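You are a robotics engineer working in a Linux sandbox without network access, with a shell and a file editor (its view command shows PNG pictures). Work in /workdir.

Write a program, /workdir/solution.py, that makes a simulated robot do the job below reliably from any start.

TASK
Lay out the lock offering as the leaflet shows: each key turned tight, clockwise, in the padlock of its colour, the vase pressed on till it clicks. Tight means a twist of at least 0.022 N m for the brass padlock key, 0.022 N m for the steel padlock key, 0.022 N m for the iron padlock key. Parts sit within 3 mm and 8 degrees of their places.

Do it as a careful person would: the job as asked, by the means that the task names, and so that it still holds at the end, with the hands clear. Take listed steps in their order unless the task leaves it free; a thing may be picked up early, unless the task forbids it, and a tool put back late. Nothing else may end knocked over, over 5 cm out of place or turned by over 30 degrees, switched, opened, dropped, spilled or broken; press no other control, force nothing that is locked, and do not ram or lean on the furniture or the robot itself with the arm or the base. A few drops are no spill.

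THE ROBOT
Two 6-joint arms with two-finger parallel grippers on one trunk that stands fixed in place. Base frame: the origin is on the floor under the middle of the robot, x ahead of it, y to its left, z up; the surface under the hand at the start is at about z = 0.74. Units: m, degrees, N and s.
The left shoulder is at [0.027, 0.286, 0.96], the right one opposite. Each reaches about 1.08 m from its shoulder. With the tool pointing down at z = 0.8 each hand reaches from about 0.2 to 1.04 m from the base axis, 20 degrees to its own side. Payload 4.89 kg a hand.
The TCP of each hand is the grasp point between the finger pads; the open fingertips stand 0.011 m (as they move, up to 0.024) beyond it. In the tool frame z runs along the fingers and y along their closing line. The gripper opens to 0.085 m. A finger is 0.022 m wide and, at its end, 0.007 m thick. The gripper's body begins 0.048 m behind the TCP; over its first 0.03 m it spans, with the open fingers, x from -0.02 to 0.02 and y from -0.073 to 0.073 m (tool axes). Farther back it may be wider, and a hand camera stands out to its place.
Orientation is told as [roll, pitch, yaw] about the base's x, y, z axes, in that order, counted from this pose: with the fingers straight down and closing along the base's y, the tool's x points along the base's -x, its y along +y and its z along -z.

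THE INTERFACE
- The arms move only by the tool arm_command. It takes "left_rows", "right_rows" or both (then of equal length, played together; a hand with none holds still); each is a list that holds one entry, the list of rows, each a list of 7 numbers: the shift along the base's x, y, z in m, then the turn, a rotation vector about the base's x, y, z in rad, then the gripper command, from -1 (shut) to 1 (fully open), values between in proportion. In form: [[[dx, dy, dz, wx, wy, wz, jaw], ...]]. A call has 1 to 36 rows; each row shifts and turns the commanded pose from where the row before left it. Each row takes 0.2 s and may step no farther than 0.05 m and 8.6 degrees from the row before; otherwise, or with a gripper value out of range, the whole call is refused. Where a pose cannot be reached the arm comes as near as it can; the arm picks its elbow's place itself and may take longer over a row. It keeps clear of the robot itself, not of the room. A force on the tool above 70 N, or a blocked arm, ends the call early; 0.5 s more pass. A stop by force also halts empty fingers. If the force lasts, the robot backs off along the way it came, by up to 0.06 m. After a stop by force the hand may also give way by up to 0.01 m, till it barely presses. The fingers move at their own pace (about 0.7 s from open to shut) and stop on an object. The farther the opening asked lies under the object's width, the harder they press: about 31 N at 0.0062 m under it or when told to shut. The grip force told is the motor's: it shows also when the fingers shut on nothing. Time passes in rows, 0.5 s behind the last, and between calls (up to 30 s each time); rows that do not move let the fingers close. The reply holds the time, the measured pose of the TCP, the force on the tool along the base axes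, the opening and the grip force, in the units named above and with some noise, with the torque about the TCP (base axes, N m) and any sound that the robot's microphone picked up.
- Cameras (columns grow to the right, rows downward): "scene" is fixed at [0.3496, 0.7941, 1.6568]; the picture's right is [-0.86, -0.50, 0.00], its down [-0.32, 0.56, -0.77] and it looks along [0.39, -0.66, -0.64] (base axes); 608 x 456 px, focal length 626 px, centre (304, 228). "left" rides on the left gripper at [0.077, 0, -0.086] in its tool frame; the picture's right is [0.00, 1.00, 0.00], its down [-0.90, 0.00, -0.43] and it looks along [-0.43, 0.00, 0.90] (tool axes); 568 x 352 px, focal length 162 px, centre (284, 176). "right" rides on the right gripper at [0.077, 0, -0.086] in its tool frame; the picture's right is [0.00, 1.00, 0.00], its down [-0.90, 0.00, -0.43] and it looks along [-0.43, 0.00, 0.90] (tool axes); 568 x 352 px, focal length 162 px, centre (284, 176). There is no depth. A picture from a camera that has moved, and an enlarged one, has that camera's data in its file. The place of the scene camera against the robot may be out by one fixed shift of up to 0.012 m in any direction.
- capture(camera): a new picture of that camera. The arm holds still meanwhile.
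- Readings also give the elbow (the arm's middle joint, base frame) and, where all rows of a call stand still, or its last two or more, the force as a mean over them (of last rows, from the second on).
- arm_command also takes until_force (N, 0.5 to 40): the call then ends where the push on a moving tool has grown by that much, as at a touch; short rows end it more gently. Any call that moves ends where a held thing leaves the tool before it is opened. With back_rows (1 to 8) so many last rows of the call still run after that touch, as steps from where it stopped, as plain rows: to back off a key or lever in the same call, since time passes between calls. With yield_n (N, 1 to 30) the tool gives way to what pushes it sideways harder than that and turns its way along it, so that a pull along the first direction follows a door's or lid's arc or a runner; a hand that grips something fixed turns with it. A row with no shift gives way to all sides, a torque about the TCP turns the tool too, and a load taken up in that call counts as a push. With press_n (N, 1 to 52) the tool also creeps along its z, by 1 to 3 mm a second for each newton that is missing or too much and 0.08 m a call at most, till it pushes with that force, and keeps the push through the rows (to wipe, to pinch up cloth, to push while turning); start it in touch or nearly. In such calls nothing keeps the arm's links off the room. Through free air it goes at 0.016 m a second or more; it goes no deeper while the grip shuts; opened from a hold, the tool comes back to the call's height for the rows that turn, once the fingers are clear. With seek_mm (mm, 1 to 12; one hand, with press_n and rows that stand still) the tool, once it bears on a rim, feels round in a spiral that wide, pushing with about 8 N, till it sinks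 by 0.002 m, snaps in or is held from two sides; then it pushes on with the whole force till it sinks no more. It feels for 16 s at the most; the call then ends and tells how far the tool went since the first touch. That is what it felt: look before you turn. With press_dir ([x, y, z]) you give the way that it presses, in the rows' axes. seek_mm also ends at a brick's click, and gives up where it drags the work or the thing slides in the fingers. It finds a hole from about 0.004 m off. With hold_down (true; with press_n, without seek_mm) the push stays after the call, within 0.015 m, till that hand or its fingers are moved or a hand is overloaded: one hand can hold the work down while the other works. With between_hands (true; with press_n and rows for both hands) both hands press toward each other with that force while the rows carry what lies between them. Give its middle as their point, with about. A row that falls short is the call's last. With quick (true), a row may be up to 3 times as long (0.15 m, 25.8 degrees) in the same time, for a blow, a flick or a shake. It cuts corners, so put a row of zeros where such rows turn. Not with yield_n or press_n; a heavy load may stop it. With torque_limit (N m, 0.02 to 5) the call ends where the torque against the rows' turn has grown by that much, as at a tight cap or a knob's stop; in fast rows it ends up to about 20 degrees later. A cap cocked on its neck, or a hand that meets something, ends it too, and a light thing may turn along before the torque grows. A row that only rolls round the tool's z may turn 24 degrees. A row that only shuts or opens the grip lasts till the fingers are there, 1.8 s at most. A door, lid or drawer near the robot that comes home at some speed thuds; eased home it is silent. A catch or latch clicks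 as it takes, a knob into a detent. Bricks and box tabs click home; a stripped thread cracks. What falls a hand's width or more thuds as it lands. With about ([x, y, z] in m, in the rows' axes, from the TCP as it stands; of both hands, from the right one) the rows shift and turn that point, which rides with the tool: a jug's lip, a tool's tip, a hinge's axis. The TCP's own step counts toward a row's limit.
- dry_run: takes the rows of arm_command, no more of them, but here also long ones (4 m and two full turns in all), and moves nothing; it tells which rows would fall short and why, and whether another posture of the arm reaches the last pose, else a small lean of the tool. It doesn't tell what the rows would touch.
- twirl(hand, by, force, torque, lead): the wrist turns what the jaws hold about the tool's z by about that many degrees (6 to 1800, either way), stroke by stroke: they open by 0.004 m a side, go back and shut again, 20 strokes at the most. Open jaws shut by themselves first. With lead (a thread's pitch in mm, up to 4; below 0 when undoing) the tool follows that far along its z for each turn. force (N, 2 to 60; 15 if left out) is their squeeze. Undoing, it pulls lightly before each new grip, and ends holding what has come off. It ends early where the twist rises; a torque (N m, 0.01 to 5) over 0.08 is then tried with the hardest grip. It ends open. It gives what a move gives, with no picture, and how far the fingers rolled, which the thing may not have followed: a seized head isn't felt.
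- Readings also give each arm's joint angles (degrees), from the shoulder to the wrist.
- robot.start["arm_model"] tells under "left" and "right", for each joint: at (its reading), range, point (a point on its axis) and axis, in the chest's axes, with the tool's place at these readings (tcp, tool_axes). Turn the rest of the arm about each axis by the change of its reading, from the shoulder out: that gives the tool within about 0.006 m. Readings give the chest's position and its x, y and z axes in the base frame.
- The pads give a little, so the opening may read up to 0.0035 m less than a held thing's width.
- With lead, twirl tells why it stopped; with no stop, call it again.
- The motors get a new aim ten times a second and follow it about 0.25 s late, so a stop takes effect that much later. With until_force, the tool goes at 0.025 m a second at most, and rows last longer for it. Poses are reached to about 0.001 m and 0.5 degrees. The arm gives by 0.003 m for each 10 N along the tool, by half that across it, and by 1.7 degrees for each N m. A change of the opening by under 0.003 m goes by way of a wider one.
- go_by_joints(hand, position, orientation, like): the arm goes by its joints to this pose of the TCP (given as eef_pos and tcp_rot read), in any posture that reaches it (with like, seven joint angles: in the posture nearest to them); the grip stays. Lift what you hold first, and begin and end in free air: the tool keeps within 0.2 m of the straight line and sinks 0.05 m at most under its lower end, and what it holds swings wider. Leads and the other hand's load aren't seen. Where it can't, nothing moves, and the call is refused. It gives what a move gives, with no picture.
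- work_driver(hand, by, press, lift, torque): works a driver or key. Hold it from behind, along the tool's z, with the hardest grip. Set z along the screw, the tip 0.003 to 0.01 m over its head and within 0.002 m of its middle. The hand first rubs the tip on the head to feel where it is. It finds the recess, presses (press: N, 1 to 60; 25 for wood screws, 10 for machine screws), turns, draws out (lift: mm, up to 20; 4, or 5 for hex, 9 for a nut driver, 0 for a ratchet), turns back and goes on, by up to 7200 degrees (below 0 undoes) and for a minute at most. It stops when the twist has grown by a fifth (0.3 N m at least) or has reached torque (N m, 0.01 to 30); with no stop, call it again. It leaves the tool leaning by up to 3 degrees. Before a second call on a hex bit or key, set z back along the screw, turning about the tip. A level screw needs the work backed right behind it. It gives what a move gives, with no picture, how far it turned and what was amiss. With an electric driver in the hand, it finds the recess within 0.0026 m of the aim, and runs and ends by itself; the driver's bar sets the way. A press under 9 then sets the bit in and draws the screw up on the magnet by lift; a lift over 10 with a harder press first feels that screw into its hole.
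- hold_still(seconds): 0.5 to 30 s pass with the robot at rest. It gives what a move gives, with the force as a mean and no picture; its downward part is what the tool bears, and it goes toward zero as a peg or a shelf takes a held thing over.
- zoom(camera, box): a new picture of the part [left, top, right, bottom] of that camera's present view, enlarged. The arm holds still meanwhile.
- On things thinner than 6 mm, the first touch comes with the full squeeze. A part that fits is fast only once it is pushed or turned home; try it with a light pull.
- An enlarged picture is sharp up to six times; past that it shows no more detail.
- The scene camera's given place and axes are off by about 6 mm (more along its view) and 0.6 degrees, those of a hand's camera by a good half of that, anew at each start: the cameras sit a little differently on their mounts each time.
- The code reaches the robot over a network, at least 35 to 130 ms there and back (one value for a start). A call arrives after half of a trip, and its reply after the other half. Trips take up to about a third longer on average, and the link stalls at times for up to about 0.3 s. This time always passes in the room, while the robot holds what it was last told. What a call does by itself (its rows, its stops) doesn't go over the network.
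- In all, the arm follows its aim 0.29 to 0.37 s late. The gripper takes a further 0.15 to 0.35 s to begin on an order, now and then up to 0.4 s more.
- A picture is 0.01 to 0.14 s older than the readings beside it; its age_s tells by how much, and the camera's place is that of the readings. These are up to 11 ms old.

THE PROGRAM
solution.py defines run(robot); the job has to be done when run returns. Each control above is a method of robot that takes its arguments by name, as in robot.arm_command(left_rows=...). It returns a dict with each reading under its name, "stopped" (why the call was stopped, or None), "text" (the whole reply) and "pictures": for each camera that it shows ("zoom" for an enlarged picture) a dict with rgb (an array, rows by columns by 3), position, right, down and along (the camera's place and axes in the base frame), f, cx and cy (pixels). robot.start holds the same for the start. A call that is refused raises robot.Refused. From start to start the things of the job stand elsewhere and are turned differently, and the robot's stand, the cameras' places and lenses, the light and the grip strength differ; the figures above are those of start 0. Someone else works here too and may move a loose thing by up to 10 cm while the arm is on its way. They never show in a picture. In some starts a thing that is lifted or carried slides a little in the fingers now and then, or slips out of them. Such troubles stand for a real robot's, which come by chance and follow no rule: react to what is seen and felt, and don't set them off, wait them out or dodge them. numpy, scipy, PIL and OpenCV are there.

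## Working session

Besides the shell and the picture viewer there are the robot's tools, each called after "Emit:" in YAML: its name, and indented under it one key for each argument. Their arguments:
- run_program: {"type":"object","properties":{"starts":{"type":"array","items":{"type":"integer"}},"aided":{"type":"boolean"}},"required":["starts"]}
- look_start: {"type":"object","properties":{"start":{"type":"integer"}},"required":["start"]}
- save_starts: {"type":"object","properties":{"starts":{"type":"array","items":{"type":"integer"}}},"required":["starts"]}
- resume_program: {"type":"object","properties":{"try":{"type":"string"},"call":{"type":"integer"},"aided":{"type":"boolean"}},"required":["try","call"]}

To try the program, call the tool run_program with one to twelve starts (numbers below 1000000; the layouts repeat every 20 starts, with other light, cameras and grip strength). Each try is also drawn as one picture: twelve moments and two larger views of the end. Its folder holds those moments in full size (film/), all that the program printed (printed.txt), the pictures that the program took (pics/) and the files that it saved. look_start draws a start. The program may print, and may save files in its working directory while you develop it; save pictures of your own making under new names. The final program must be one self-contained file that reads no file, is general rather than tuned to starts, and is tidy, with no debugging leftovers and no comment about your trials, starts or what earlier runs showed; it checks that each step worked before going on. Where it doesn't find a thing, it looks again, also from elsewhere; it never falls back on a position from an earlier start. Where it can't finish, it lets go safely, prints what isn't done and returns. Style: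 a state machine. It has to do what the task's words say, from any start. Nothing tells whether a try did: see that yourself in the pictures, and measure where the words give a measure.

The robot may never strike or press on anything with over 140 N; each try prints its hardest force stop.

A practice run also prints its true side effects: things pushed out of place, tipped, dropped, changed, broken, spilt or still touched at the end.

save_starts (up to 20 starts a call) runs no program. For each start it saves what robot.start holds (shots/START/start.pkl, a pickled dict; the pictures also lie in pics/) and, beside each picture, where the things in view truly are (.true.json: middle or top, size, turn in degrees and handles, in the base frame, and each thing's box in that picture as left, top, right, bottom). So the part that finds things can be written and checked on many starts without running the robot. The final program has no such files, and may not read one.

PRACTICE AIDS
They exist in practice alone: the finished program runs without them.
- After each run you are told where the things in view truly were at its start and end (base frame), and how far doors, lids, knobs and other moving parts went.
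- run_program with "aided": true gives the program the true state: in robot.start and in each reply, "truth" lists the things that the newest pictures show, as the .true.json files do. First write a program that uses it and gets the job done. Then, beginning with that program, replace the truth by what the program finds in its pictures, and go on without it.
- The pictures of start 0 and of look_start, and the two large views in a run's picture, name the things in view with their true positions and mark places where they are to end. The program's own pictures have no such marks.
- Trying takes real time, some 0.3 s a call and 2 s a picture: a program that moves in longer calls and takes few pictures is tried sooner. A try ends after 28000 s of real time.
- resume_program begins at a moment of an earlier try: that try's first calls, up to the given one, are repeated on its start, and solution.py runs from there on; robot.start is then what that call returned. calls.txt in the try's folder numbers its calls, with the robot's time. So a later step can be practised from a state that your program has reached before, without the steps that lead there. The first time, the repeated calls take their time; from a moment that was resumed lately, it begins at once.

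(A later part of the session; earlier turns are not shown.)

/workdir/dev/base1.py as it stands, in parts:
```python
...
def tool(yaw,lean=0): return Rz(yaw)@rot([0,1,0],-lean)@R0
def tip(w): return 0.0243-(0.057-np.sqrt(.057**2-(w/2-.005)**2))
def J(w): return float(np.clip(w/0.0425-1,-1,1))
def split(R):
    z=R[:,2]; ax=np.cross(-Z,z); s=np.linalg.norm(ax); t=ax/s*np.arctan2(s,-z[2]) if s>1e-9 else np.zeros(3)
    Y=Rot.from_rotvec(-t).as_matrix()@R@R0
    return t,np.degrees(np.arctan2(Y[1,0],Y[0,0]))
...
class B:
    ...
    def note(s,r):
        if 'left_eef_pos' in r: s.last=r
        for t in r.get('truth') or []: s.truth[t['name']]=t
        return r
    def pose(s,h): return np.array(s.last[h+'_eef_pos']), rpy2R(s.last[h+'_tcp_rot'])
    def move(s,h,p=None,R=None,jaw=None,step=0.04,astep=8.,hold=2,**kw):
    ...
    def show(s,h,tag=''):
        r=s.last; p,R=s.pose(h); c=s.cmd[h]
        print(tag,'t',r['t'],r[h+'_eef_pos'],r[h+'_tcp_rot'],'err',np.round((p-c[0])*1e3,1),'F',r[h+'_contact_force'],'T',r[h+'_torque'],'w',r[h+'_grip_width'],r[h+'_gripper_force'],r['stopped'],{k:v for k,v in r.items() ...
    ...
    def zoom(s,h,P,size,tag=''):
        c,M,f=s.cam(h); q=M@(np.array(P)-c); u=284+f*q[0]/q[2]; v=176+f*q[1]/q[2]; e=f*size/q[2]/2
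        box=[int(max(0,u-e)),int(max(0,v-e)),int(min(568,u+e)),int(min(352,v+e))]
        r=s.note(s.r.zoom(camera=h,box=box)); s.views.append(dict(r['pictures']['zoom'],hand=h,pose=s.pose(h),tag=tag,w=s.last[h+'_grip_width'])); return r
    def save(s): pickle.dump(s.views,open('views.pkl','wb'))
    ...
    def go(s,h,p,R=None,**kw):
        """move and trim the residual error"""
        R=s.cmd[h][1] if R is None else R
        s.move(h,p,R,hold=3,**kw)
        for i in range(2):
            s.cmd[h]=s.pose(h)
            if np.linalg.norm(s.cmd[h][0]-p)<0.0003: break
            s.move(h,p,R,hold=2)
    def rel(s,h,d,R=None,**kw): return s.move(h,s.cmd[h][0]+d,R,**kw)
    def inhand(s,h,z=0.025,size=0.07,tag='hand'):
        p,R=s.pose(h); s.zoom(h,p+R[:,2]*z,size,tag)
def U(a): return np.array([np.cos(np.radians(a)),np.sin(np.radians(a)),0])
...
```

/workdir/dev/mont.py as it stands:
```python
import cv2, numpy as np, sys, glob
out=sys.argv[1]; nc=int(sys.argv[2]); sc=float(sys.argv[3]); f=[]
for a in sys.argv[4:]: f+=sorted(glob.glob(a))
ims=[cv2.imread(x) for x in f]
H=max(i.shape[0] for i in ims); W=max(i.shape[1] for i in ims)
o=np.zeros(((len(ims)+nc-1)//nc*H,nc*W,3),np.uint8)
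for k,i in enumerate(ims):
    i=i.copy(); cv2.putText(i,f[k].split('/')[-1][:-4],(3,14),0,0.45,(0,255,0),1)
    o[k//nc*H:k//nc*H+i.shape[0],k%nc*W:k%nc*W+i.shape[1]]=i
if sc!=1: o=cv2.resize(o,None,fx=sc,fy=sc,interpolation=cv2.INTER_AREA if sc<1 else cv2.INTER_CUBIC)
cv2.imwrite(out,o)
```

View /workdir/v/a.png

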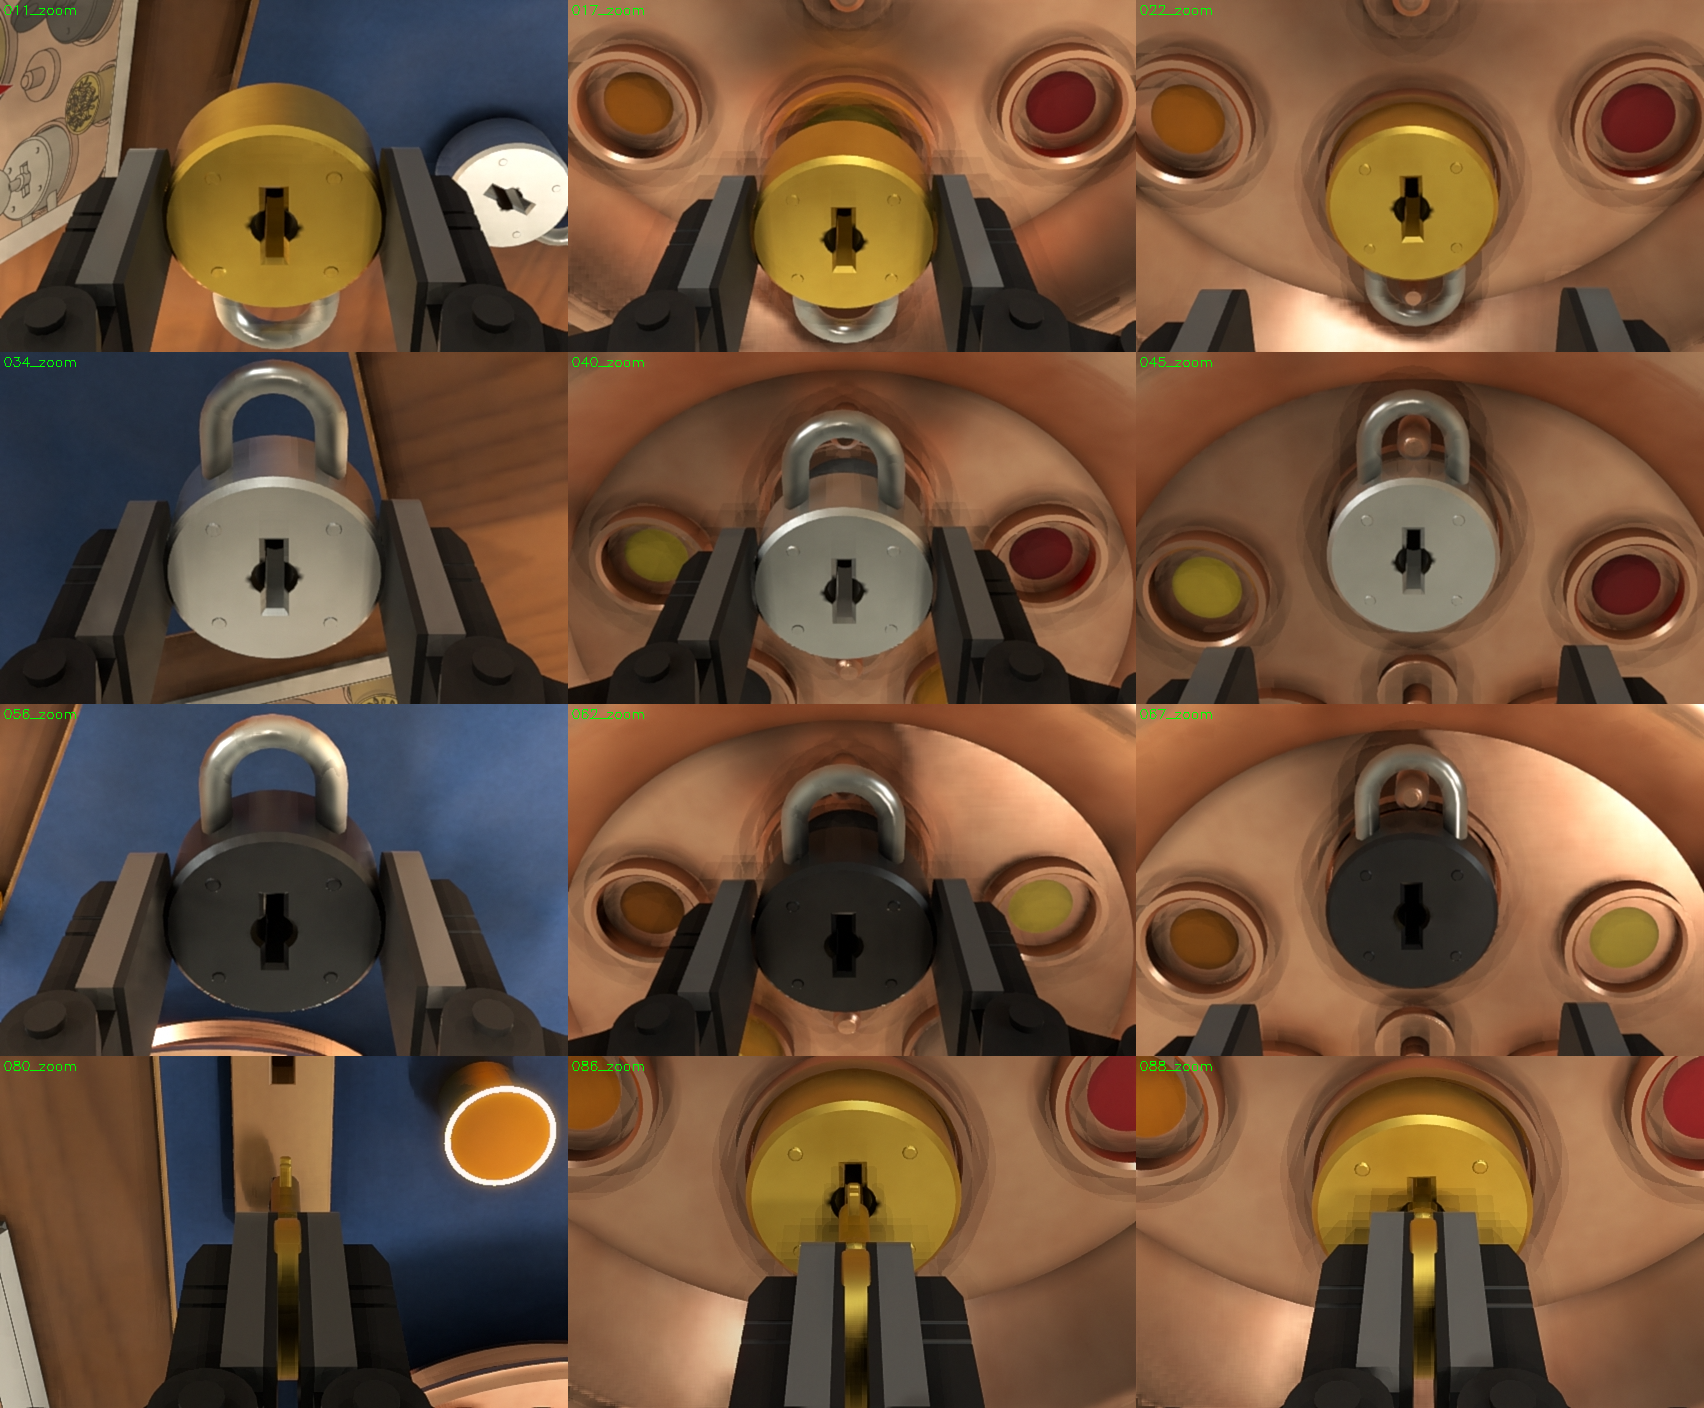

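```bash
cd /workdir; cat dev/base1.py - > solution.py <<'E'
def run(robot):
    b=B(robot); h='right'; b.jaw[h]=-1
    def tq(n=5):
        T=[]
        for i in range(n):
            r=b.move(h,hold=0); T.append(r[h+'_torque']+r[h+'_contact_force'])
        return np.round(np.mean(T,0),3)
    print(0,tq(8))
    for k in range(1,15):
        r=b.move(h,None,tool(-10*k),astep=2.5,hold=2)
        snd=[l for l in r['text'].split('\n') if not l.startswith(('left','right','chest','t:'))]
        T=tq(); b.inhand(h,0.03,0.06); t=b.truth
        print(-10*k,b.last[h+'_tcp_rot'],b.last[h+'_grip_width'],T,snd,t['brass padlock key']['yaw'],t['brass padlock key']['centre'],t['brass padlock']['yaw'],t['copper lock dish']['yaw'])
        if abs(T[2])>0.12: break
E
```

```text
(no output)
```

Emit:
resume_program:
  try: "007_start9"
  call: 72
  aided: true

```text
start 9: the program ran to its end; ended at 213 s after 106 calls; force stops 0; side effects: offering brass key is still touched; picture: runs/008_start9/film.png
truly, at the start (base frame, m): copper lock dish middle [0.635, 0.015, 0.769], turned -90.0 degrees; brass padlock middle [0.753, 0.241, 0.758], turned 105.0 degrees; steel padlock middle [0.662, 0.264, 0.758], turned 166.0 degrees; iron padlock middle [0.56, 0.215, 0.758], turned 116.0 degrees; kumkum cup middle [0.528, -0.273, 0.754], turned 3.0 degrees; turmeric cup middle [0.668, -0.16, 0.763], turned -14.0 degrees; rice cup middle [0.491, 0.095, 0.754], turned 179.0 degrees; pink rose middle [0.453, -0.191, 0.766], turned 13.0 degrees; brass padlock key middle [0.727, -0.18, 0.775], turned -90.0 degrees; steel padlock key middle [0.727, -0.225, 0.775], turned -90.0 degrees; iron padlock key middle [0.727, -0.135, 0.775], turned -90.0 degrees; brass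 bud vase middle [0.465, -0.085, 0.761], turned -108.0 degrees; blue felt board middle [0.635, 0.015, 0.754], turned -90.0 degrees
truly, at the end (base frame, m): copper lock dish middle [0.635, 0.015, 0.769], turned -90.0 degrees; brass padlock middle [0.692, 0.014, 0.776], turned -2.0 degrees; steel padlock middle [0.606, 0.064, 0.776], turned 120.0 degrees; iron padlock middle [0.607, -0.034, 0.776], turned -120.0 degrees; kumkum cup middle [0.528, -0.273, 0.754], turned 3.0 degrees; turmeric cup middle [0.668, -0.16, 0.763], turned -14.0 degrees; rice cup middle [0.491, 0.095, 0.754], turned 179.0 degrees; pink rose middle [0.453, -0.191, 0.766], turned 13.0 degrees; brass padlock key middle [0.682, 0.014, 0.796], turned 40.0 degrees; steel padlock key middle [0.727, -0.225, 0.775], turned -90.0 degrees; iron padlock key middle [0.727, -0.135, 0.775], turned -90.0 degrees; brass bud vase middle [0.465, -0.085, 0.761], turned -108.0 degrees; blue felt board middle [0.635, 0.015, 0.754], turned -90.0 degrees; lock offering leaflet middle [0.902, 0.103, 0.873], turned -87.0 degrees
0 [ 0.04  -0.005 -0.012  0.025 -0.025 -0.175]
-10 [0.2, 0.0, -10.1] 0.0039 [ 0.008 -0.004 -0.004  0.18  -0.18   2.84 ] [] 170.0 [0.682, 0.014, 0.796] 1.0 -90.0
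-20 [0.0, 0.3, -20.3] 0.0039 [ 0.012  0.036 -0.014 -2.12   0.12   3.24 ] [] 160.0 [0.683, 0.014, 0.796] 1.0 -90.0
-30 [0.2, 0.0, -30.4] 0.0039 [ 0.006 -0.014  0.006  0.18   0.12  -0.14 ] [] 150.0 [0.682, 0.014, 0.796] 1.0 -90.0
-40 [0.1, 0.0, -40.1] 0.0039 [ 0.028 -0.014  0.    -0.2    0.24  -0.48 ] [] 140.0 [0.683, 0.014, 0.796] 0.0 -90.0
-50 [0.0, 0.3, -50.1] 0.0039 [ 0.    -0.008  0.012 -0.14   0.24   0.04 ] [] 130.0 [0.683, 0.015, 0.796] -1.0 -90.0
-60 [-0.1, 0.1, -60.3] 0.0039 [ 0.008 -0.01   0.008  0.06   0.    -0.16 ] [] 120.0 [0.683, 0.014, 0.796] 0.0 -90.0
-70 [0.0, 0.1, -70.1] 0.0039 [-0.012 -0.018  0.01  -0.1    0.06  -0.16 ] [] 110.0 [0.683, 0.014, 0.796] 0.0 -90.0
-80 [0.1, 0.1, -80.4] 0.0039 [-0.012 -0.01  -0.006 -0.28  -0.02  -0.86 ] [] 100.0 [0.683, 0.014, 0.796] -1.0 -90.0
-90 [0.1, 0.1, -90.1] 0.0039 [ 0.042  0.066  0.004 -1.58   1.38   0.24 ] [] 90.0 [0.683, 0.014, 0.796] 0.0 -90.0
-100 [0.1, 0.1, -100.2] 0.0039 [-0.02  -0.004  0.002 -0.06   0.16  -0.46 ] [] 80.0 [0.683, 0.014, 0.796] 0.0 -90.0
-110 [0.1, 0.1, -110.4] 0.0039 [-0.02  -0.01   0.008 -0.14   0.44  -0.16 ] [] 70.0 [0.683, 0.014, 0.796] -1.0 -90.0
-120 [0.2, 0.1, -120.0] 0.0039 [-0.006 -0.008 -0.012 -0.12  -0.34   0.22 ] [] 60.0 [0.683, 0.014, 0.796] -1.0 -90.0
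-130 [0.0, -0.1, -130.2] 0.0039 [-0.012 -0.018  0.006 -0.32   0.06  -0.36 ] [] 50.0 [0.683, 0.014, 0.796] -1.0 -90.0
-140 [0.1, 0.0, -140.3] 0.0039 [ 0.01  -0.002  0.016 -0.22  -0.    -0.   ] [] 40.0 [0.682, 0.014, 0.796] -2.0 -90.0
```

```bash
cd /workdir; tail -2 runs/008_start9/calls.txt
cat dev/base1.py - > solution.py <<'E'
def run(robot):
    b=B(robot); h='right'; b.jaw[h]=-1
    def st(tag,r):
        snd=[l for l in r['text'].split('\n') if not l.startswith(('left','right','chest','t:'))]
        s=(b.last[h+'_eef_pos'],b.last[h+'_tcp_rot'],b.last[h+'_grip_width'],b.last[h+'_torque'],b.last[h+'_contact_force'])
        b.inhand(h,0.03,0.06); t=b.truth
        print(tag,r['t'],s,snd,t['brass padlock key']['yaw'],t['brass padlock key']['centre'],t['brass padlock']['yaw'],t['copper lock dish']['yaw'])
    for k in range(4):
        r=b.note(robot.twirl(hand=h,by=90,force=15,torque=0.04)); st('twirl',r)
        if k==0: print([x for x in r.keys() if not x.startswith('left')])
E
```

```text
177 212.6 s arm_command
178 212.6 s zoom
```

Emit:
resume_program:
  try: "007_start9"
  call: 72
  aided: true

```text
start 9: the program ran to its end; ended at 172 s after 8 calls; force stops 0; side effects: none; picture: runs/009_start9/film.png
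truly, at the start (base frame, m): copper lock dish middle [0.635, 0.015, 0.769], turned -90.0 degrees; brass padlock middle [0.753, 0.241, 0.758], turned 105.0 degrees; steel padlock middle [0.662, 0.264, 0.758], turned 166.0 degrees; iron padlock middle [0.56, 0.215, 0.758], turned 116.0 degrees; kumkum cup middle [0.528, -0.273, 0.754], turned 3.0 degrees; turmeric cup middle [0.668, -0.16, 0.763], turned -14.0 degrees; rice cup middle [0.491, 0.095, 0.754], turned 179.0 degrees; pink rose middle [0.453, -0.191, 0.766], turned 13.0 degrees; brass padlock key middle [0.727, -0.18, 0.775], turned -90.0 degrees; steel padlock key middle [0.727, -0.225, 0.775], turned -90.0 degrees; iron padlock key middle [0.727, -0.135, 0.775], turned -90.0 degrees; brass bud vase middle [0.465, -0.085, 0.761], turned -108.0 degrees; blue felt board middle [0.635, 0.015, 0.754], turned -90.0 degrees
truly, at the end (base frame, m): copper lock dish middle [0.635, 0.015, 0.769], turned -90.0 degrees; brass padlock middle [0.692, 0.015, 0.776], turned 0.0 degrees; steel padlock middle [0.606, 0.064, 0.776], turned 120.0 degrees; iron padlock middle [0.607, -0.034, 0.776], turned -120.0 degrees; kumkum cup middle [0.528, -0.273, 0.754], turned 3.0 degrees; turmeric cup middle [0.668, -0.16, 0.763], turned -14.0 degrees; rice cup middle [0.491, 0.095, 0.754], turned 179.0 degrees; pink rose middle [0.453, -0.191, 0.766], turned 13.0 degrees; brass padlock key middle [0.682, 0.015, 0.796], turned 60.0 degrees; steel padlock key middle [0.727, -0.225, 0.775], turned -90.0 degrees; iron padlock key middle [0.727, -0.135, 0.775], turned -90.0 degrees; brass bud vase middle [0.465, -0.085, 0.761], turned -108.0 degrees; blue felt board middle [0.635, 0.015, 0.754], turned -90.0 degrees; lock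 offering leaflet middle [0.902, 0.103, 0.873], turned -87.0 degrees
twirl 121.8 ([0.6825, 0.0146, 0.8219], [-0.3, 0.0, -90.1], 0.0127, [0.0, 0.01, -0.01], [-0.1, 0.9, 1.0]) ['fingers rolled: 90.0', 'strokes: 2'] 90.0 [0.682, 0.014, 0.796] 1.0 -90.0
['stopped', 'text', 't', 'right_eef_pos', 'right_tcp_rot', 'right_contact_force', 'right_mean force', 'right_torque', 'right_grip_width', 'right_gripper_force', 'right_joint angles', 'right_elbow', 'chest position', 'chest axes', 'fingers rolled', 'strokes', 'truth', 'pictures']
twirl 136.3 ([0.6822, 0.0146, 0.8217], [0.0, 0.1, -120.1], 0.0127, [-0.01, 0.01, -0.04], [0.4, 0.5, -0.8]) ['fingers rolled: 90.0', 'strokes: 2'] 60.0 [0.682, 0.015, 0.796] -2.0 -90.0
twirl 157.8 ([0.6824, 0.0149, 0.8217], [0.3, 0.1, -89.9], 0.0127, [-0.06, 0.01, 0.0], [-0.9, 0.8, 0.8]) ['fingers rolled: 90.0', 'strokes: 2'] 90.0 [0.682, 0.015, 0.796] -1.0 -90.0
twirl 172.3 ([0.6825, 0.0149, 0.8216], [0.4, 0.2, -119.9], 0.0127, [0.03, 0.0, 0.01], [-0.9, -0.2, 0.5]) ['fingers rolled: 90.0', 'strokes: 2'] 60.0 [0.682, 0.015, 0.796] 0.0 -90.0
```

```bash
cd /workdir; cat dev/base1.py - > solution.py <<'E'
def run(robot):
    b=B(robot); h='right'; b.jaw[h]=-1; p=b.cmd[h][0].copy(); total=0
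    def st(tag,r):
        snd=[l for l in r['text'].split('\n') if not l.startswith(('left','right','chest','t:'))]
        T=[]
        for i in range(3):
            q=b.move(h,hold=0); T.append(q[h+'_torque']+q[h+'_contact_force'])
        s=(b.last[h+'_eef_pos'],b.last[h+'_tcp_rot'],b.last[h+'_grip_width'],r[h+'_torque'],np.round(np.mean(T,0),3))
        b.inhand(h,0.03,0.06); t=b.truth
        print(tag,r['t'],*s,snd,t['brass padlock key']['yaw'],t['brass padlock key']['centre'],t['brass padlock']['yaw'],t['copper lock dish']['yaw'])
        return np.mean(T,0)[2]
    b.move(h,jaw=J(.036),hold=5); b.go(h,p,tool(180)); b.move(h,jaw=-1,hold=5)
    for k in range(1,17):
        r=b.move(h,None,tool(180-20*k),astep=3,hold=2,torque_limit=0.08)
        if abs(st(20*k,r))>0.06 or r['stopped']: break
E
```

```text
(no output)
```

Emit:
resume_program:
  try: "007_start9"
  call: 72
  aided: true

```text
start 9: the program ran to its end; ended at 179 s after 55 calls; force stops 0; side effects: offering brass key is still touched; picture: runs/010_start9/film.png
truly, at the start (base frame, m): copper lock dish middle [0.635, 0.015, 0.769], turned -90.0 degrees; brass padlock middle [0.753, 0.241, 0.758], turned 105.0 degrees; steel padlock middle [0.662, 0.264, 0.758], turned 166.0 degrees; iron padlock middle [0.56, 0.215, 0.758], turned 116.0 degrees; kumkum cup middle [0.528, -0.273, 0.754], turned 3.0 degrees; turmeric cup middle [0.668, -0.16, 0.763], turned -14.0 degrees; rice cup middle [0.491, 0.095, 0.754], turned 179.0 degrees; pink rose middle [0.453, -0.191, 0.766], turned 13.0 degrees; brass padlock key middle [0.727, -0.18, 0.775], turned -90.0 degrees; steel padlock key middle [0.727, -0.225, 0.775], turned -90.0 degrees; iron padlock key middle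 [0.727, -0.135, 0.775], turned -90.0 degrees; brass bud vase middle [0.465, -0.085, 0.761], turned -108.0 degrees; blue felt board middle [0.635, 0.015, 0.754], turned -90.0 degrees
truly, at the end (base frame, m): copper lock dish middle [0.634, 0.014, 0.769], turned -91.0 degrees; brass padlock middle [0.691, 0.012, 0.776], turned -7.0 degrees; steel padlock middle [0.606, 0.064, 0.776], turned 118.0 degrees; iron padlock middle [0.605, -0.034, 0.776], turned -121.0 degrees; kumkum cup middle [0.528, -0.273, 0.754], turned 3.0 degrees; turmeric cup middle [0.668, -0.16, 0.763], turned -14.0 degrees; rice cup middle [0.491, 0.095, 0.754], turned 179.0 degrees; pink rose middle [0.453, -0.191, 0.766], turned 13.0 degrees; brass padlock key middle [0.681, 0.014, 0.796], turned -8.0 degrees; steel padlock key middle [0.727, -0.225, 0.775], turned -90.0 degrees; iron padlock key middle [0.727, -0.135, 0.775], turned -90.0 degrees; brass bud vase middle [0.465, -0.085, 0.761], turned -108.0 degrees; blue felt board middle [0.635, 0.015, 0.754], turned -90.0 degrees; lock offering leaflet middle [0.902, 0.103, 0.873], turned -87.0 degrees
20 129.8 [0.6822, 0.014, 0.8215] [-0.1, -0.2, 160.3] 0.0038 [0.0, -0.02, 0.01] [ 0.01  -0.007 -0.003 -0.033  0.667 -0.433] [] 160.0 [0.682, 0.014, 0.796] 2.0 -90.0
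40 135.0 [0.6821, 0.0142, 0.8224] [-0.2, -0.1, 140.0] 0.0038 [0.01, -0.02, 0.01] [ 0.007 -0.027  0.017  0.367  0.367 -0.1  ] [] 140.0 [0.682, 0.014, 0.797] -4.0 -90.0
60 140.2 [0.6816, 0.0143, 0.8213] [0.0, -0.2, 119.9] 0.0038 [-0.02, 0.0, 0.01] [-0.013 -0.037 -0.007  0.2   -0.3   -0.367] [] 120.0 [0.682, 0.014, 0.796] -1.0 -90.0
80 145.5 [0.6818, 0.0141, 0.8212] [-0.1, 0.0, 100.1] 0.0038 [0.07, 0.01, 0.0] [ 0.057  0.    -0.003  0.4    1.4    0.133] [] 100.0 [0.682, 0.014, 0.796] -1.0 -90.0
100 150.7 [0.6823, 0.0141, 0.8213] [0.1, -0.2, 80.2] 0.0038 [0.0, 0.01, -0.01] [ 0.    -0.03  -0.007  0.2    0.833  0.133] [] 80.0 [0.682, 0.014, 0.796] -3.0 -90.0
120 155.9 [0.6821, 0.0142, 0.8215] [0.4, -0.1, 60.3] 0.0038 [-0.02, -0.02, -0.01] [-0.01  -0.003  0.01  -0.067  0.     0.367] [] 60.0 [0.682, 0.014, 0.796] -1.0 -90.0
140 161.2 [0.6818, 0.0144, 0.8213] [0.0, -0.5, 39.9] 0.0038 [0.01, -0.12, 0.0] [ 0.007 -0.1    0.007  2.667  0.267 -0.233] [] 40.0 [0.682, 0.014, 0.796] -4.0 -90.0
160 166.4 [0.682, 0.0141, 0.8211] [-0.1, -0.2, 20.2] 0.0038 [0.02, 0.01, -0.02] [-0.007  0.013 -0.013  0.867 -0.433  0.1  ] [] 20.0 [0.682, 0.014, 0.796] -3.0 -90.0
180 171.7 [0.682, 0.0146, 0.8211] [0.0, -0.4, 0.0] 0.0038 [0.02, -0.07, 0.02] [ 0.    -0.077  0.023  2.833  0.767 -0.133] [] 0.0 [0.682, 0.015, 0.796] -6.0 -90.0
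200 176.1 [0.6812, 0.0137, 0.8211] [0.0, -0.3, -8.3] 0.0038 [-0.07, 0.05, -0.02] [-0.077  0.06   0.003 -1.167 -1.467  0.433] ['stopped in row 5 (right hand): the torque grew by the amount asked; the commanded pose is now the measured one'] -8.0 [0.681, 0.014, 0.796] -7.0 -91.0
```

```bash
cd /workdir
cat dev/base1.py - > solution.py <<'E'
def run(robot):
    b=B(robot); h='right'; b.jaw[h]=-1; p=b.cmd[h][0].copy(); total=0
    def st(tag,r,n=12):
        snd=[l for l in r['text'].split('\n') if not l.startswith(('left','right','chest','t:'))]
        T=[]
        for i in range(n):
            q=b.move(h,hold=0); T.append(q[h+'_torque']+q[h+'_contact_force'])
        s=(b.last[h+'_tcp_rot'],r[h+'_torque'][2],np.round(np.mean(T,0),3))
        b.inhand(h,0.03,0.10); t=b.truth
        print(tag,*s,snd,t['brass padlock key']['yaw'],t['brass padlock key']['centre'][2],t['brass padlock']['yaw'],t['copper lock dish']['yaw'],t['copper lock dish']['centre'])
        return np.mean(T,0)[2]
    for a in (12,6,3,0,-2,-4,-6,-8,-10,-12,-10,-8,-6,-4,-2,0,3,6,10):
        r=b.move(h,None,tool(a),astep=1,hold=2)
        st(a,r)
E
```

```text
(no output)
```

Emit:
resume_program:
  try: "010_start9"
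  call: 117
  aided: true

```text
start 9: the program ran to its end; ended at 407 s after 266 calls; force stops 0; side effects: offering brass key is still touched; picture: runs/011_start9/film.png
truly, at the start (base frame, m): copper lock dish middle [0.635, 0.015, 0.769], turned -90.0 degrees; brass padlock middle [0.753, 0.241, 0.758], turned 105.0 degrees; steel padlock middle [0.662, 0.264, 0.758], turned 166.0 degrees; iron padlock middle [0.56, 0.215, 0.758], turned 116.0 degrees; kumkum cup middle [0.528, -0.273, 0.754], turned 3.0 degrees; turmeric cup middle [0.668, -0.16, 0.763], turned -14.0 degrees; rice cup middle [0.491, 0.095, 0.754], turned 179.0 degrees; pink rose middle [0.453, -0.191, 0.766], turned 13.0 degrees; brass padlock key middle [0.727, -0.18, 0.775], turned -90.0 degrees; steel padlock key middle [0.727, -0.225, 0.775], turned -90.0 degrees; iron padlock key middle [0.727, -0.135, 0.775], turned -90.0 degrees; brass bud vase middle [0.465, -0.085, 0.761], turned -108.0 degrees; blue felt board middle [0.635, 0.015, 0.754], turned -90.0 degrees
truly, at the end (base frame, m): copper lock dish middle [0.634, 0.014, 0.769], turned -92.0 degrees; brass padlock middle [0.691, 0.014, 0.777], turned 4.0 degrees; steel padlock middle [0.606, 0.065, 0.776], turned 118.0 degrees; iron padlock middle [0.605, -0.034, 0.776], turned -121.0 degrees; kumkum cup middle [0.528, -0.273, 0.754], turned 3.0 degrees; turmeric cup middle [0.667, -0.16, 0.763], turned -14.0 degrees; rice cup middle [0.491, 0.095, 0.754], turned 179.0 degrees; pink rose middle [0.453, -0.191, 0.766], turned 13.0 degrees; brass padlock key middle [0.682, 0.013, 0.796], turned 10.0 degrees; steel padlock key middle [0.726, -0.225, 0.775], turned -90.0 degrees; iron padlock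 key middle [0.726, -0.135, 0.775], turned -90.0 degrees; brass bud vase middle [0.465, -0.085, 0.761], turned -108.0 degrees; blue felt board middle [0.634, 0.015, 0.754], turned -90.0 degrees; lock offering leaflet middle [0.902, 0.103, 0.873], turned -87.0 degrees
12 [0.0, -0.3, 11.8] -0.01 [ 0.03  -0.091  0.02   2.917  1.075 -0.25 ] [] 12.0 0.796 -5.0 -90.0 [0.635, 0.015, 0.769]
6 [0.4, 0.1, 6.1] 0.03 [ 0.091 -0.063  0.023  1.375  2.042 -0.058] [] 6.0 0.796 -4.0 -90.0 [0.635, 0.015, 0.769]
3 [0.2, -0.2, 2.7] 0.04 [0.045 0.008 0.028 0.033 0.933 0.208] [] 3.0 0.796 -6.0 -90.0 [0.635, 0.015, 0.769]
0 [0.3, -0.3, -0.1] 0.02 [ 0.027 -0.072  0.019  2.658  0.825 -0.225] [] 0.0 0.796 -6.0 -90.0 [0.634, 0.015, 0.769]
-2 [0.2, -0.2, -2.1] 0.04 [ 0.012 -0.123  0.047  2.733  0.3   -0.183] [] -2.0 0.796 -6.0 -90.0 [0.634, 0.015, 0.769]
-4 [0.3, 0.1, -4.0] 0.07 [ 0.063 -0.063  0.036  0.633  1.383 -0.008] [] -4.0 0.796 -5.0 -90.0 [0.634, 0.014, 0.769]
-6 [0.5, -0.1, -5.9] 0.07 [ 0.046 -0.103  0.028  2.233  1.058  0.1  ] [] -6.0 0.796 -6.0 -90.0 [0.634, 0.014, 0.769]
-8 [0.3, 0.0, -8.1] 0.18 [ 0.016  0.058  0.14   0.167  1.183 -0.117] [] -8.0 0.796 -7.0 -90.0 [0.634, 0.014, 0.769]
-10 [0.1, 0.2, -9.6] 0.18 [-0.112  0.118  0.186  0.208 -1.575 -2.133] [] -9.0 0.796 -8.0 -91.0 [0.634, 0.014, 0.769]
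-12 [0.1, 0.0, -11.4] 0.36 [-0.166  0.145  0.371 -0.167 -1.225 -0.392] [] -10.0 0.797 -9.0 -92.0 [0.634, 0.014, 0.769]
-10 [0.2, 0.3, -10.0] 0.15 [-0.1    0.065  0.127  0.617 -1.358 -0.267] [] -9.0 0.797 -8.0 -92.0 [0.634, 0.014, 0.769]
-8 [-0.1, 0.0, -8.3] 0.01 [-0.132  0.034 -0.01  -0.325 -2.592 -0.142] [] -8.0 0.797 -7.0 -92.0 [0.634, 0.014, 0.769]
-6 [0.1, 0.1, -6.3] -0.01 [-0.023  0.004  0.008  0.092 -0.25   0.067] [] -6.0 0.797 -5.0 -92.0 [0.634, 0.014, 0.769]
-4 [0.0, 0.1, -4.4] 0.01 [-0.149  0.008 -0.015 -0.217 -3.083  0.083] [] -4.0 0.796 -3.0 -92.0 [0.634, 0.014, 0.769]
-2 [0.2, 0.2, -2.4] 0.02 [-0.076  0.021 -0.002 -0.267 -1.508 -0.867] [] -2.0 0.797 -1.0 -92.0 [0.634, 0.014, 0.769]
0 [0.0, 0.2, -0.3] 0.02 [-0.026  0.002  0.012  0.175 -0.408 -0.325] [] 0.0 0.797 1.0 -92.0 [0.634, 0.014, 0.769]
3 [-0.2, 0.2, 2.6] -0.05 [-0.108 -0.017 -0.025  0.667 -2.525 -0.867] [] 3.0 0.797 3.0 -92.0 [0.634, 0.014, 0.769]
6 [0.1, 0.2, 5.6] -0.01 [-0.06  -0.019 -0.024  0.117 -1.35   0.058] [] 6.0 0.796 4.0 -92.0 [0.634, 0.014, 0.769]
10 [0.1, 0.2, 9.8] -0.04 [-0.053 -0.024 -0.023  0.05  -1.075  0.1  ] [] 10.0 0.796 4.0 -92.0 [0.634, 0.014, 0.769]
```

```bash
cd /workdir
cat dev/base1.py - > solution.py <<'E'
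def run(robot):
    b=B(robot); h='right'; b.jaw[h]=-1; D=np.array([.635,.015,.767])
    def snd(r): print('   ',[l for l in r['text'].split('\n') if not l.startswith(('left','right','chest','t:'))])
    b.move(h,jaw=J(.02),hold=4); b.rel(h,[0,0,.08]); b.note(robot.capture(camera='scene')); b.note(robot.capture(camera=h))
    P=np.array([.528,-.273,.74]); g=np.array([0,0,.010+tip(.03)])
    b.move(h,P+[0,0,.14]); b.go(h,P+g+[0,0,.04],tool(0),jaw=J(.042)); b.go(h,P+g); b.move(h,jaw=-1,hold=5); b.show(h,'cup')
    b.rel(h,[0,0,.12]); b.inhand(h,0.02,0.06)
    S=D+0.0634*U(60); b.move(h,S+g+[0,0,.08],tool(60)); b.go(h,S+g+[0,0,.010]); b.inhand(h,0.03,0.07)
    r=b.rel(h,[0,0,-.013],step=0.002,until_force=4); b.show(h,'down %.4f'%(S+g)[2]); snd(r)
    b.move(h,jaw=J(.04),hold=4); b.rel(h,[0,0,.08]); b.zoom(h,S,0.08); print(b.truth['kumkum cup'])
    P=np.array([.4645,-.0845,.74]); g=np.array([0,0,.016+tip(.022)])
    b.move(h,P+[0,0,.14],tool(0)); b.go(h,P+g+[0,0,.04],jaw=J(.034)); b.go(h,P+g); b.move(h,jaw=-1,hold=5); b.show(h,'vase')
    b.rel(h,[0,0,.12]); b.inhand(h,0.02,0.06)
    S=D+[0,0,.0037]; b.move(h,S+g+[0,0,.08],tool(0)); b.go(h,S+g+[0,0,.014]); b.inhand(h,0.03,0.07)
    for f in (3,6,6,6,6):
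        r=b.rel(h,[0,0,-.018 if f==3 else -0.004],step=0.002,until_force=f); b.show(h,'down %.4f'%(S+g)[2]); snd(r)
        if 'click' in r['text']: break
    b.inhand(h,0.03,0.07); print(b.truth['brass bud vase'])
    b.move(h,jaw=J(.03),hold=4); b.rel(h,[0,0,.08]); b.zoom(h,S,0.08); print(b.truth['brass bud vase'])
    P=np.array([.453,-.191,.74]); g=np.array([0,0,.030+tip(.036)])
    b.move(h,P+[0,0,.16],tool(0)); b.go(h,P+g+[0,0,.04],jaw=J(.052)); b.go(h,P+g); b.move(h,jaw=-1,hold=5); b.show(h,'rose')
    b.rel(h,[0,0,.12]); b.inhand(h,0.03,0.07)
    S=D+[0,0,.0447]; b.move(h,S+g+[0,0,.05],tool(0)); b.go(h,S+g+[0,0,.004]); b.inhand(h,0.03,0.07)
    r=b.rel(h,[0,0,-.03],step=0.002,until_force=3); b.show(h,'down %.4f'%(S+g)[2]); snd(r); b.inhand(h,0.03,0.07)
    b.move(h,jaw=J(.05),hold=4); b.rel(h,[0,0,.08]); b.zoom(h,S,0.08); print(b.truth['pink rose'])
    b.save()
E
```

```text
(no output)
```

Emit:
resume_program:
  try: "007_start9"
  call: 72
  aided: true

```text
start 9: the program ran to its end; ended at 206 s after 66 calls; force stops 0; side effects: none; picture: runs/012_start9/film.png
truly, at the start (base frame, m): copper lock dish middle [0.635, 0.015, 0.769], turned -90.0 degrees; brass padlock middle [0.753, 0.241, 0.758], turned 105.0 degrees; steel padlock middle [0.662, 0.264, 0.758], turned 166.0 degrees; iron padlock middle [0.56, 0.215, 0.758], turned 116.0 degrees; kumkum cup middle [0.528, -0.273, 0.754], turned 3.0 degrees; turmeric cup middle [0.668, -0.16, 0.763], turned -14.0 degrees; rice cup middle [0.491, 0.095, 0.754], turned 179.0 degrees; pink rose middle [0.453, -0.191, 0.766], turned 13.0 degrees; brass padlock key middle [0.727, -0.18, 0.775], turned -90.0 degrees; steel padlock key middle [0.727, -0.225, 0.775], turned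 -90.0 degrees; iron padlock key middle [0.727, -0.135, 0.775], turned -90.0 degrees; brass bud vase middle [0.465, -0.085, 0.761], turned -108.0 degrees; blue felt board middle [0.635, 0.015, 0.754], turned -90.0 degrees
truly, at the end (base frame, m): copper lock dish middle [0.635, 0.015, 0.769], turned -90.0 degrees; brass padlock middle [0.692, 0.015, 0.776], turned 1.0 degrees; steel padlock middle [0.606, 0.064, 0.776], turned 120.0 degrees; iron padlock middle [0.607, -0.034, 0.776], turned -120.0 degrees; kumkum cup middle [0.666, 0.07, 0.781], turned 63.0 degrees; turmeric cup middle [0.668, -0.16, 0.763], turned -14.0 degrees; rice cup middle [0.491, 0.095, 0.754], turned 179.0 degrees; pink rose middle [0.635, 0.015, 0.817], turned 17.0 degrees; brass padlock key middle [0.682, 0.014, 0.796], turned 180.0 degrees; steel padlock key middle [0.727, -0.225, 0.775], turned -90.0 degrees; iron padlock key middle [0.727, -0.135, 0.775], turned -90.0 degrees; brass bud vase middle [0.635, 0.015, 0.792], turned -108.0 degrees; blue felt board middle [0.635, 0.015, 0.754], turned -90.0 degrees; lock offering leaflet middle [0.902, 0.103, 0.873], turned -87.0 degrees
w's line, as far along as the tool got {}
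    ["stopped in row 6 (right hand): the force on the tool changed by as much as was asked; the commanded pose now lies on the row's line, as far along as the tool got"]
down 0.8107 t 169.8 [0.6349, 0.0157, 0.8183] [-0.2, -0.1, 0.0] err [0. 0. 0.] F [0.2, -0.4, 0.5] T [-0.01, 0.01, -0.03] w 0.0206 31.9 stopped in row 4 (right hand): the force on the tool changed by as much as was asked; the commanded pose now lies on the row's line, as far along as the tool got {}
    ["stopped in row 4 (right hand): the force on the tool changed by as much as was asked; the commanded pose now lies on the row's line, as far along as the tool got"]
down 0.8107 t 171.2 [0.6348, 0.0157, 0.818] [-0.5, -0.1, 0.0] err [0. 0. 0.] F [0.8, -1.2, -1.1] T [-0.08, -0.01, -0.01] w 0.0206 32.0 stopped in row 4 (right hand): the force on the tool changed by as much as was asked; the commanded pose now lies on the row's line, as far along as the tool got {}
    ["stopped in row 4 (right hand): the force on the tool changed by as much as was asked; the commanded pose now lies on the row's line, as far along as the tool got"]
down 0.8107 t 172.9 [0.6342, 0.0158, 0.8144] [-0.6, -0.2, -0.1] err [-0.6  0.1  0.4] F [1.2, -1.8, 0.2] T [-0.11, -0.02, 0.01] w 0.0206 31.8 None {}
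    []
down 0.8107 t 174.6 [0.6342, 0.0156, 0.8121] [-0.4, -0.1, 0.0] err [-0.6 -0.1  2.1] F [1.1, -0.3, 2.1] T [-0.02, -0.01, -0.01] w 0.0206 32.1 None {}
    []
{'name': 'brass bud vase', 'centre': [0.635, 0.015, 0.792], 'size': [0.022, 0.022, 0.041], 'yaw': -108.0, 'tilt': 0, 'foot_top_z': [0.772, 0.813]}
{'name': 'brass bud vase', 'centre': [0.635, 0.015, 0.792], 'size': [0.022, 0.022, 0.041], 'yaw': -108.0, 'tilt': 0, 'foot_top_z': [0.771, 0.812]}
rose t 191.8 [0.453, -0.1911, 0.7931] [0.0, 0.1, 0.0] err [ 0.  -0.1  0.3] F [-0.1, 0.0, -0.2] T [-0.03, 0.0, 0.01] w 0.0356 32.1 None {}
down 0.8645 t 202.3 [0.6351, 0.0142, 0.8613] [0.3, -0.1, -0.1] err [0. 0. 0.] F [0.0, 1.1, 0.4] T [0.01, 0.04, 0.01] w 0.0356 32.1 stopped in row 7 (right hand): the force on the tool changed by as much as was asked; the commanded pose now lies on the row's line, as far along as the tool got {}
    ["stopped in row 7 (right hand): the force on the tool changed by as much as was asked; the commanded pose now lies on the row's line, as far along as the tool got"]
{'name': 'pink rose', 'centre': [0.635, 0.015, 0.817], 'size': [0.037, 0.037, 0.053], 'yaw': 17.0, 'tilt': 0, 'foot_top_z': [0.79, 0.843]}
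```

```bash
cd /workdir; python3 dev/mont.py v/a.png 3 1 $(ls runs/012_start9/pics/*zoom.png | tail -11)
```

```text
(no output)
```

View /workdir/v/a.png

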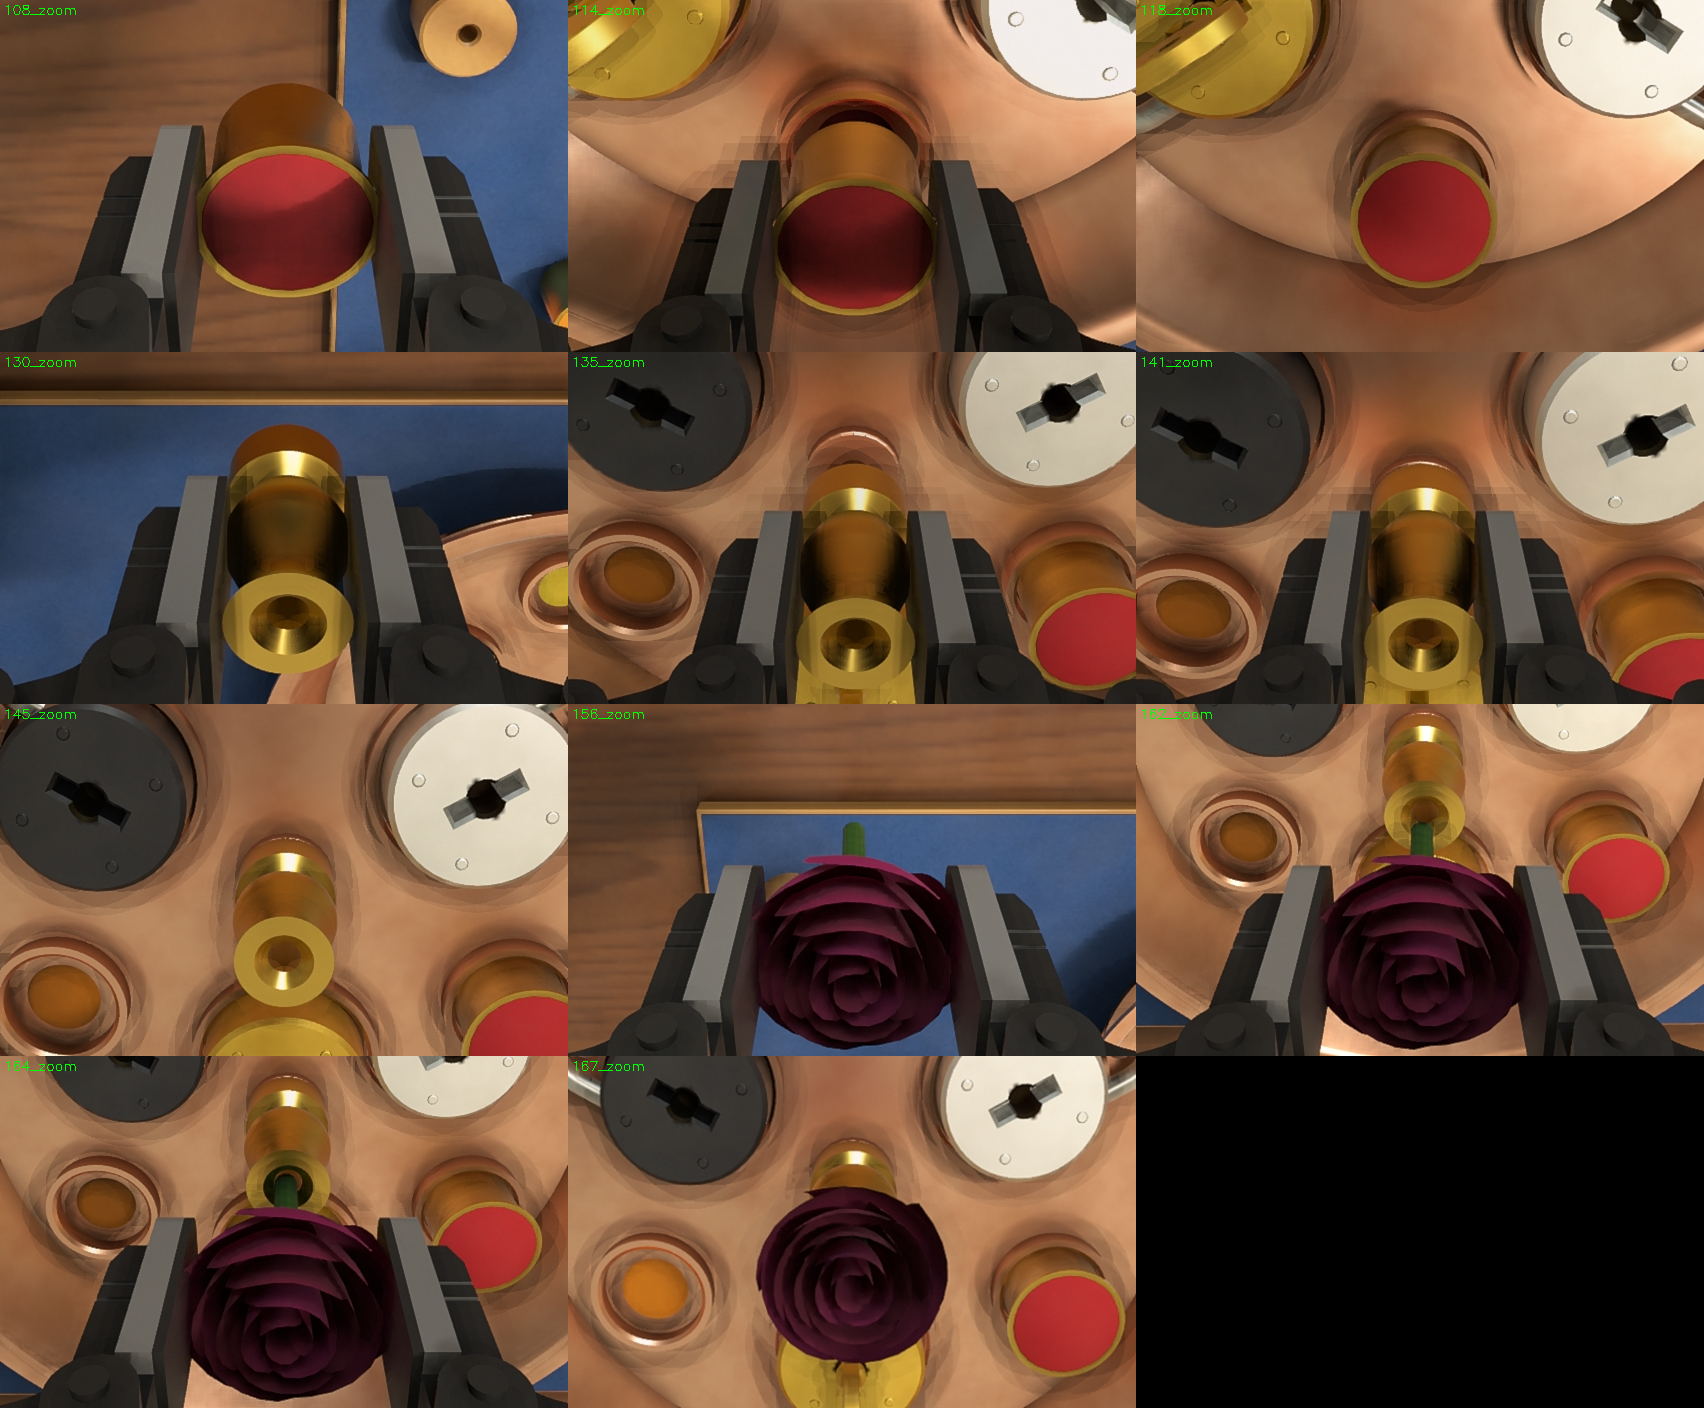

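```bash
cd /workdir; grep -n "174.6" runs/012_start9/calls.txt; head -6 runs/012_start9/printed.txt | cut -c1-170;  cat dev/base1.py - > solution.py <<'E'
def run(robot):
    b=B(robot); h='right'; b.jaw[h]=-1; D=np.array([.635,.015,.767])
    def snd(r): print(r[h+'_eef_pos'],r[h+'_contact_force'],r[h+'_grip_width'],[l for l in r['text'].split('\n') if not l.startswith(('left','right','chest','t:'))],[k for k in r if not k.startswith(('left','right','chest'))] if 'click' in r['text'] else '')
    for k in range(8):
        r=b.rel(h,[0,0,-0.001],step=0.001); snd(r)
        if r[h+'_contact_force'][2]>30: break
    b.inhand(h,0.03,0.07); print(b.truth['brass bud vase'])
    b.cmd[h]=b.pose(h)
    for k in range(4):
        r=b.rel(h,[0,0,0.001],step=0.001); snd(r)
    b.inhand(h,0.03,0.07); print(b.truth['brass bud vase'])
E
```

```text
114:114 174.6 s arm_command
115:115 174.6 s zoom
cup t 131.6 [0.5273, -0.2724, 0.7736] [0.1, 0.0, -0.3] err [-0.7  0.6  0.2] F [-0.7, 0.4, 0.5] T [0.02, 0.02, 0.03] w 0.0296 31.9 None {}
down 0.8004 t 142.5 [0.6661, 0.0694, 0.8044] [-0.2, 0.0, 59.7] err [0. 0. 0.] F [-1.2, -1.2, -0.4] T [-0.04, 0.04, 0.02] w 0.0296 31.5 stopped in row 6 (right hand): the 
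    ["stopped in row 6 (right hand): the force on the tool changed by as much as was asked; the commanded pose now lies on the row's line, as far along as the tool got"]
{'name': 'kumkum cup', 'centre': [0.667, 0.069, 0.781], 'size': [0.03, 0.03, 0.027], 'yaw': 63.0, 'tilt': 0, 'foot_top_z': [0.767, 0.794]}
vase t 159.7 [0.4639, -0.0845, 0.78] [0.1, 0.0, 0.0] err [-0.6  0.   0. ] F [0.7, 0.3, 0.3] T [0.01, 0.01, 0.01] w 0.0206 31.6 None {}
down 0.8107 t 168.4 [0.6352, 0.0154, 0.8183] [0.1, 0.1, 0.0] err [0. 0. 0.] F [-0.4, -1.0, 0.4] T [-0.03, 0.05, 0.01] w 0.0206 31.6 stopped in row 6 (right hand): the for
```

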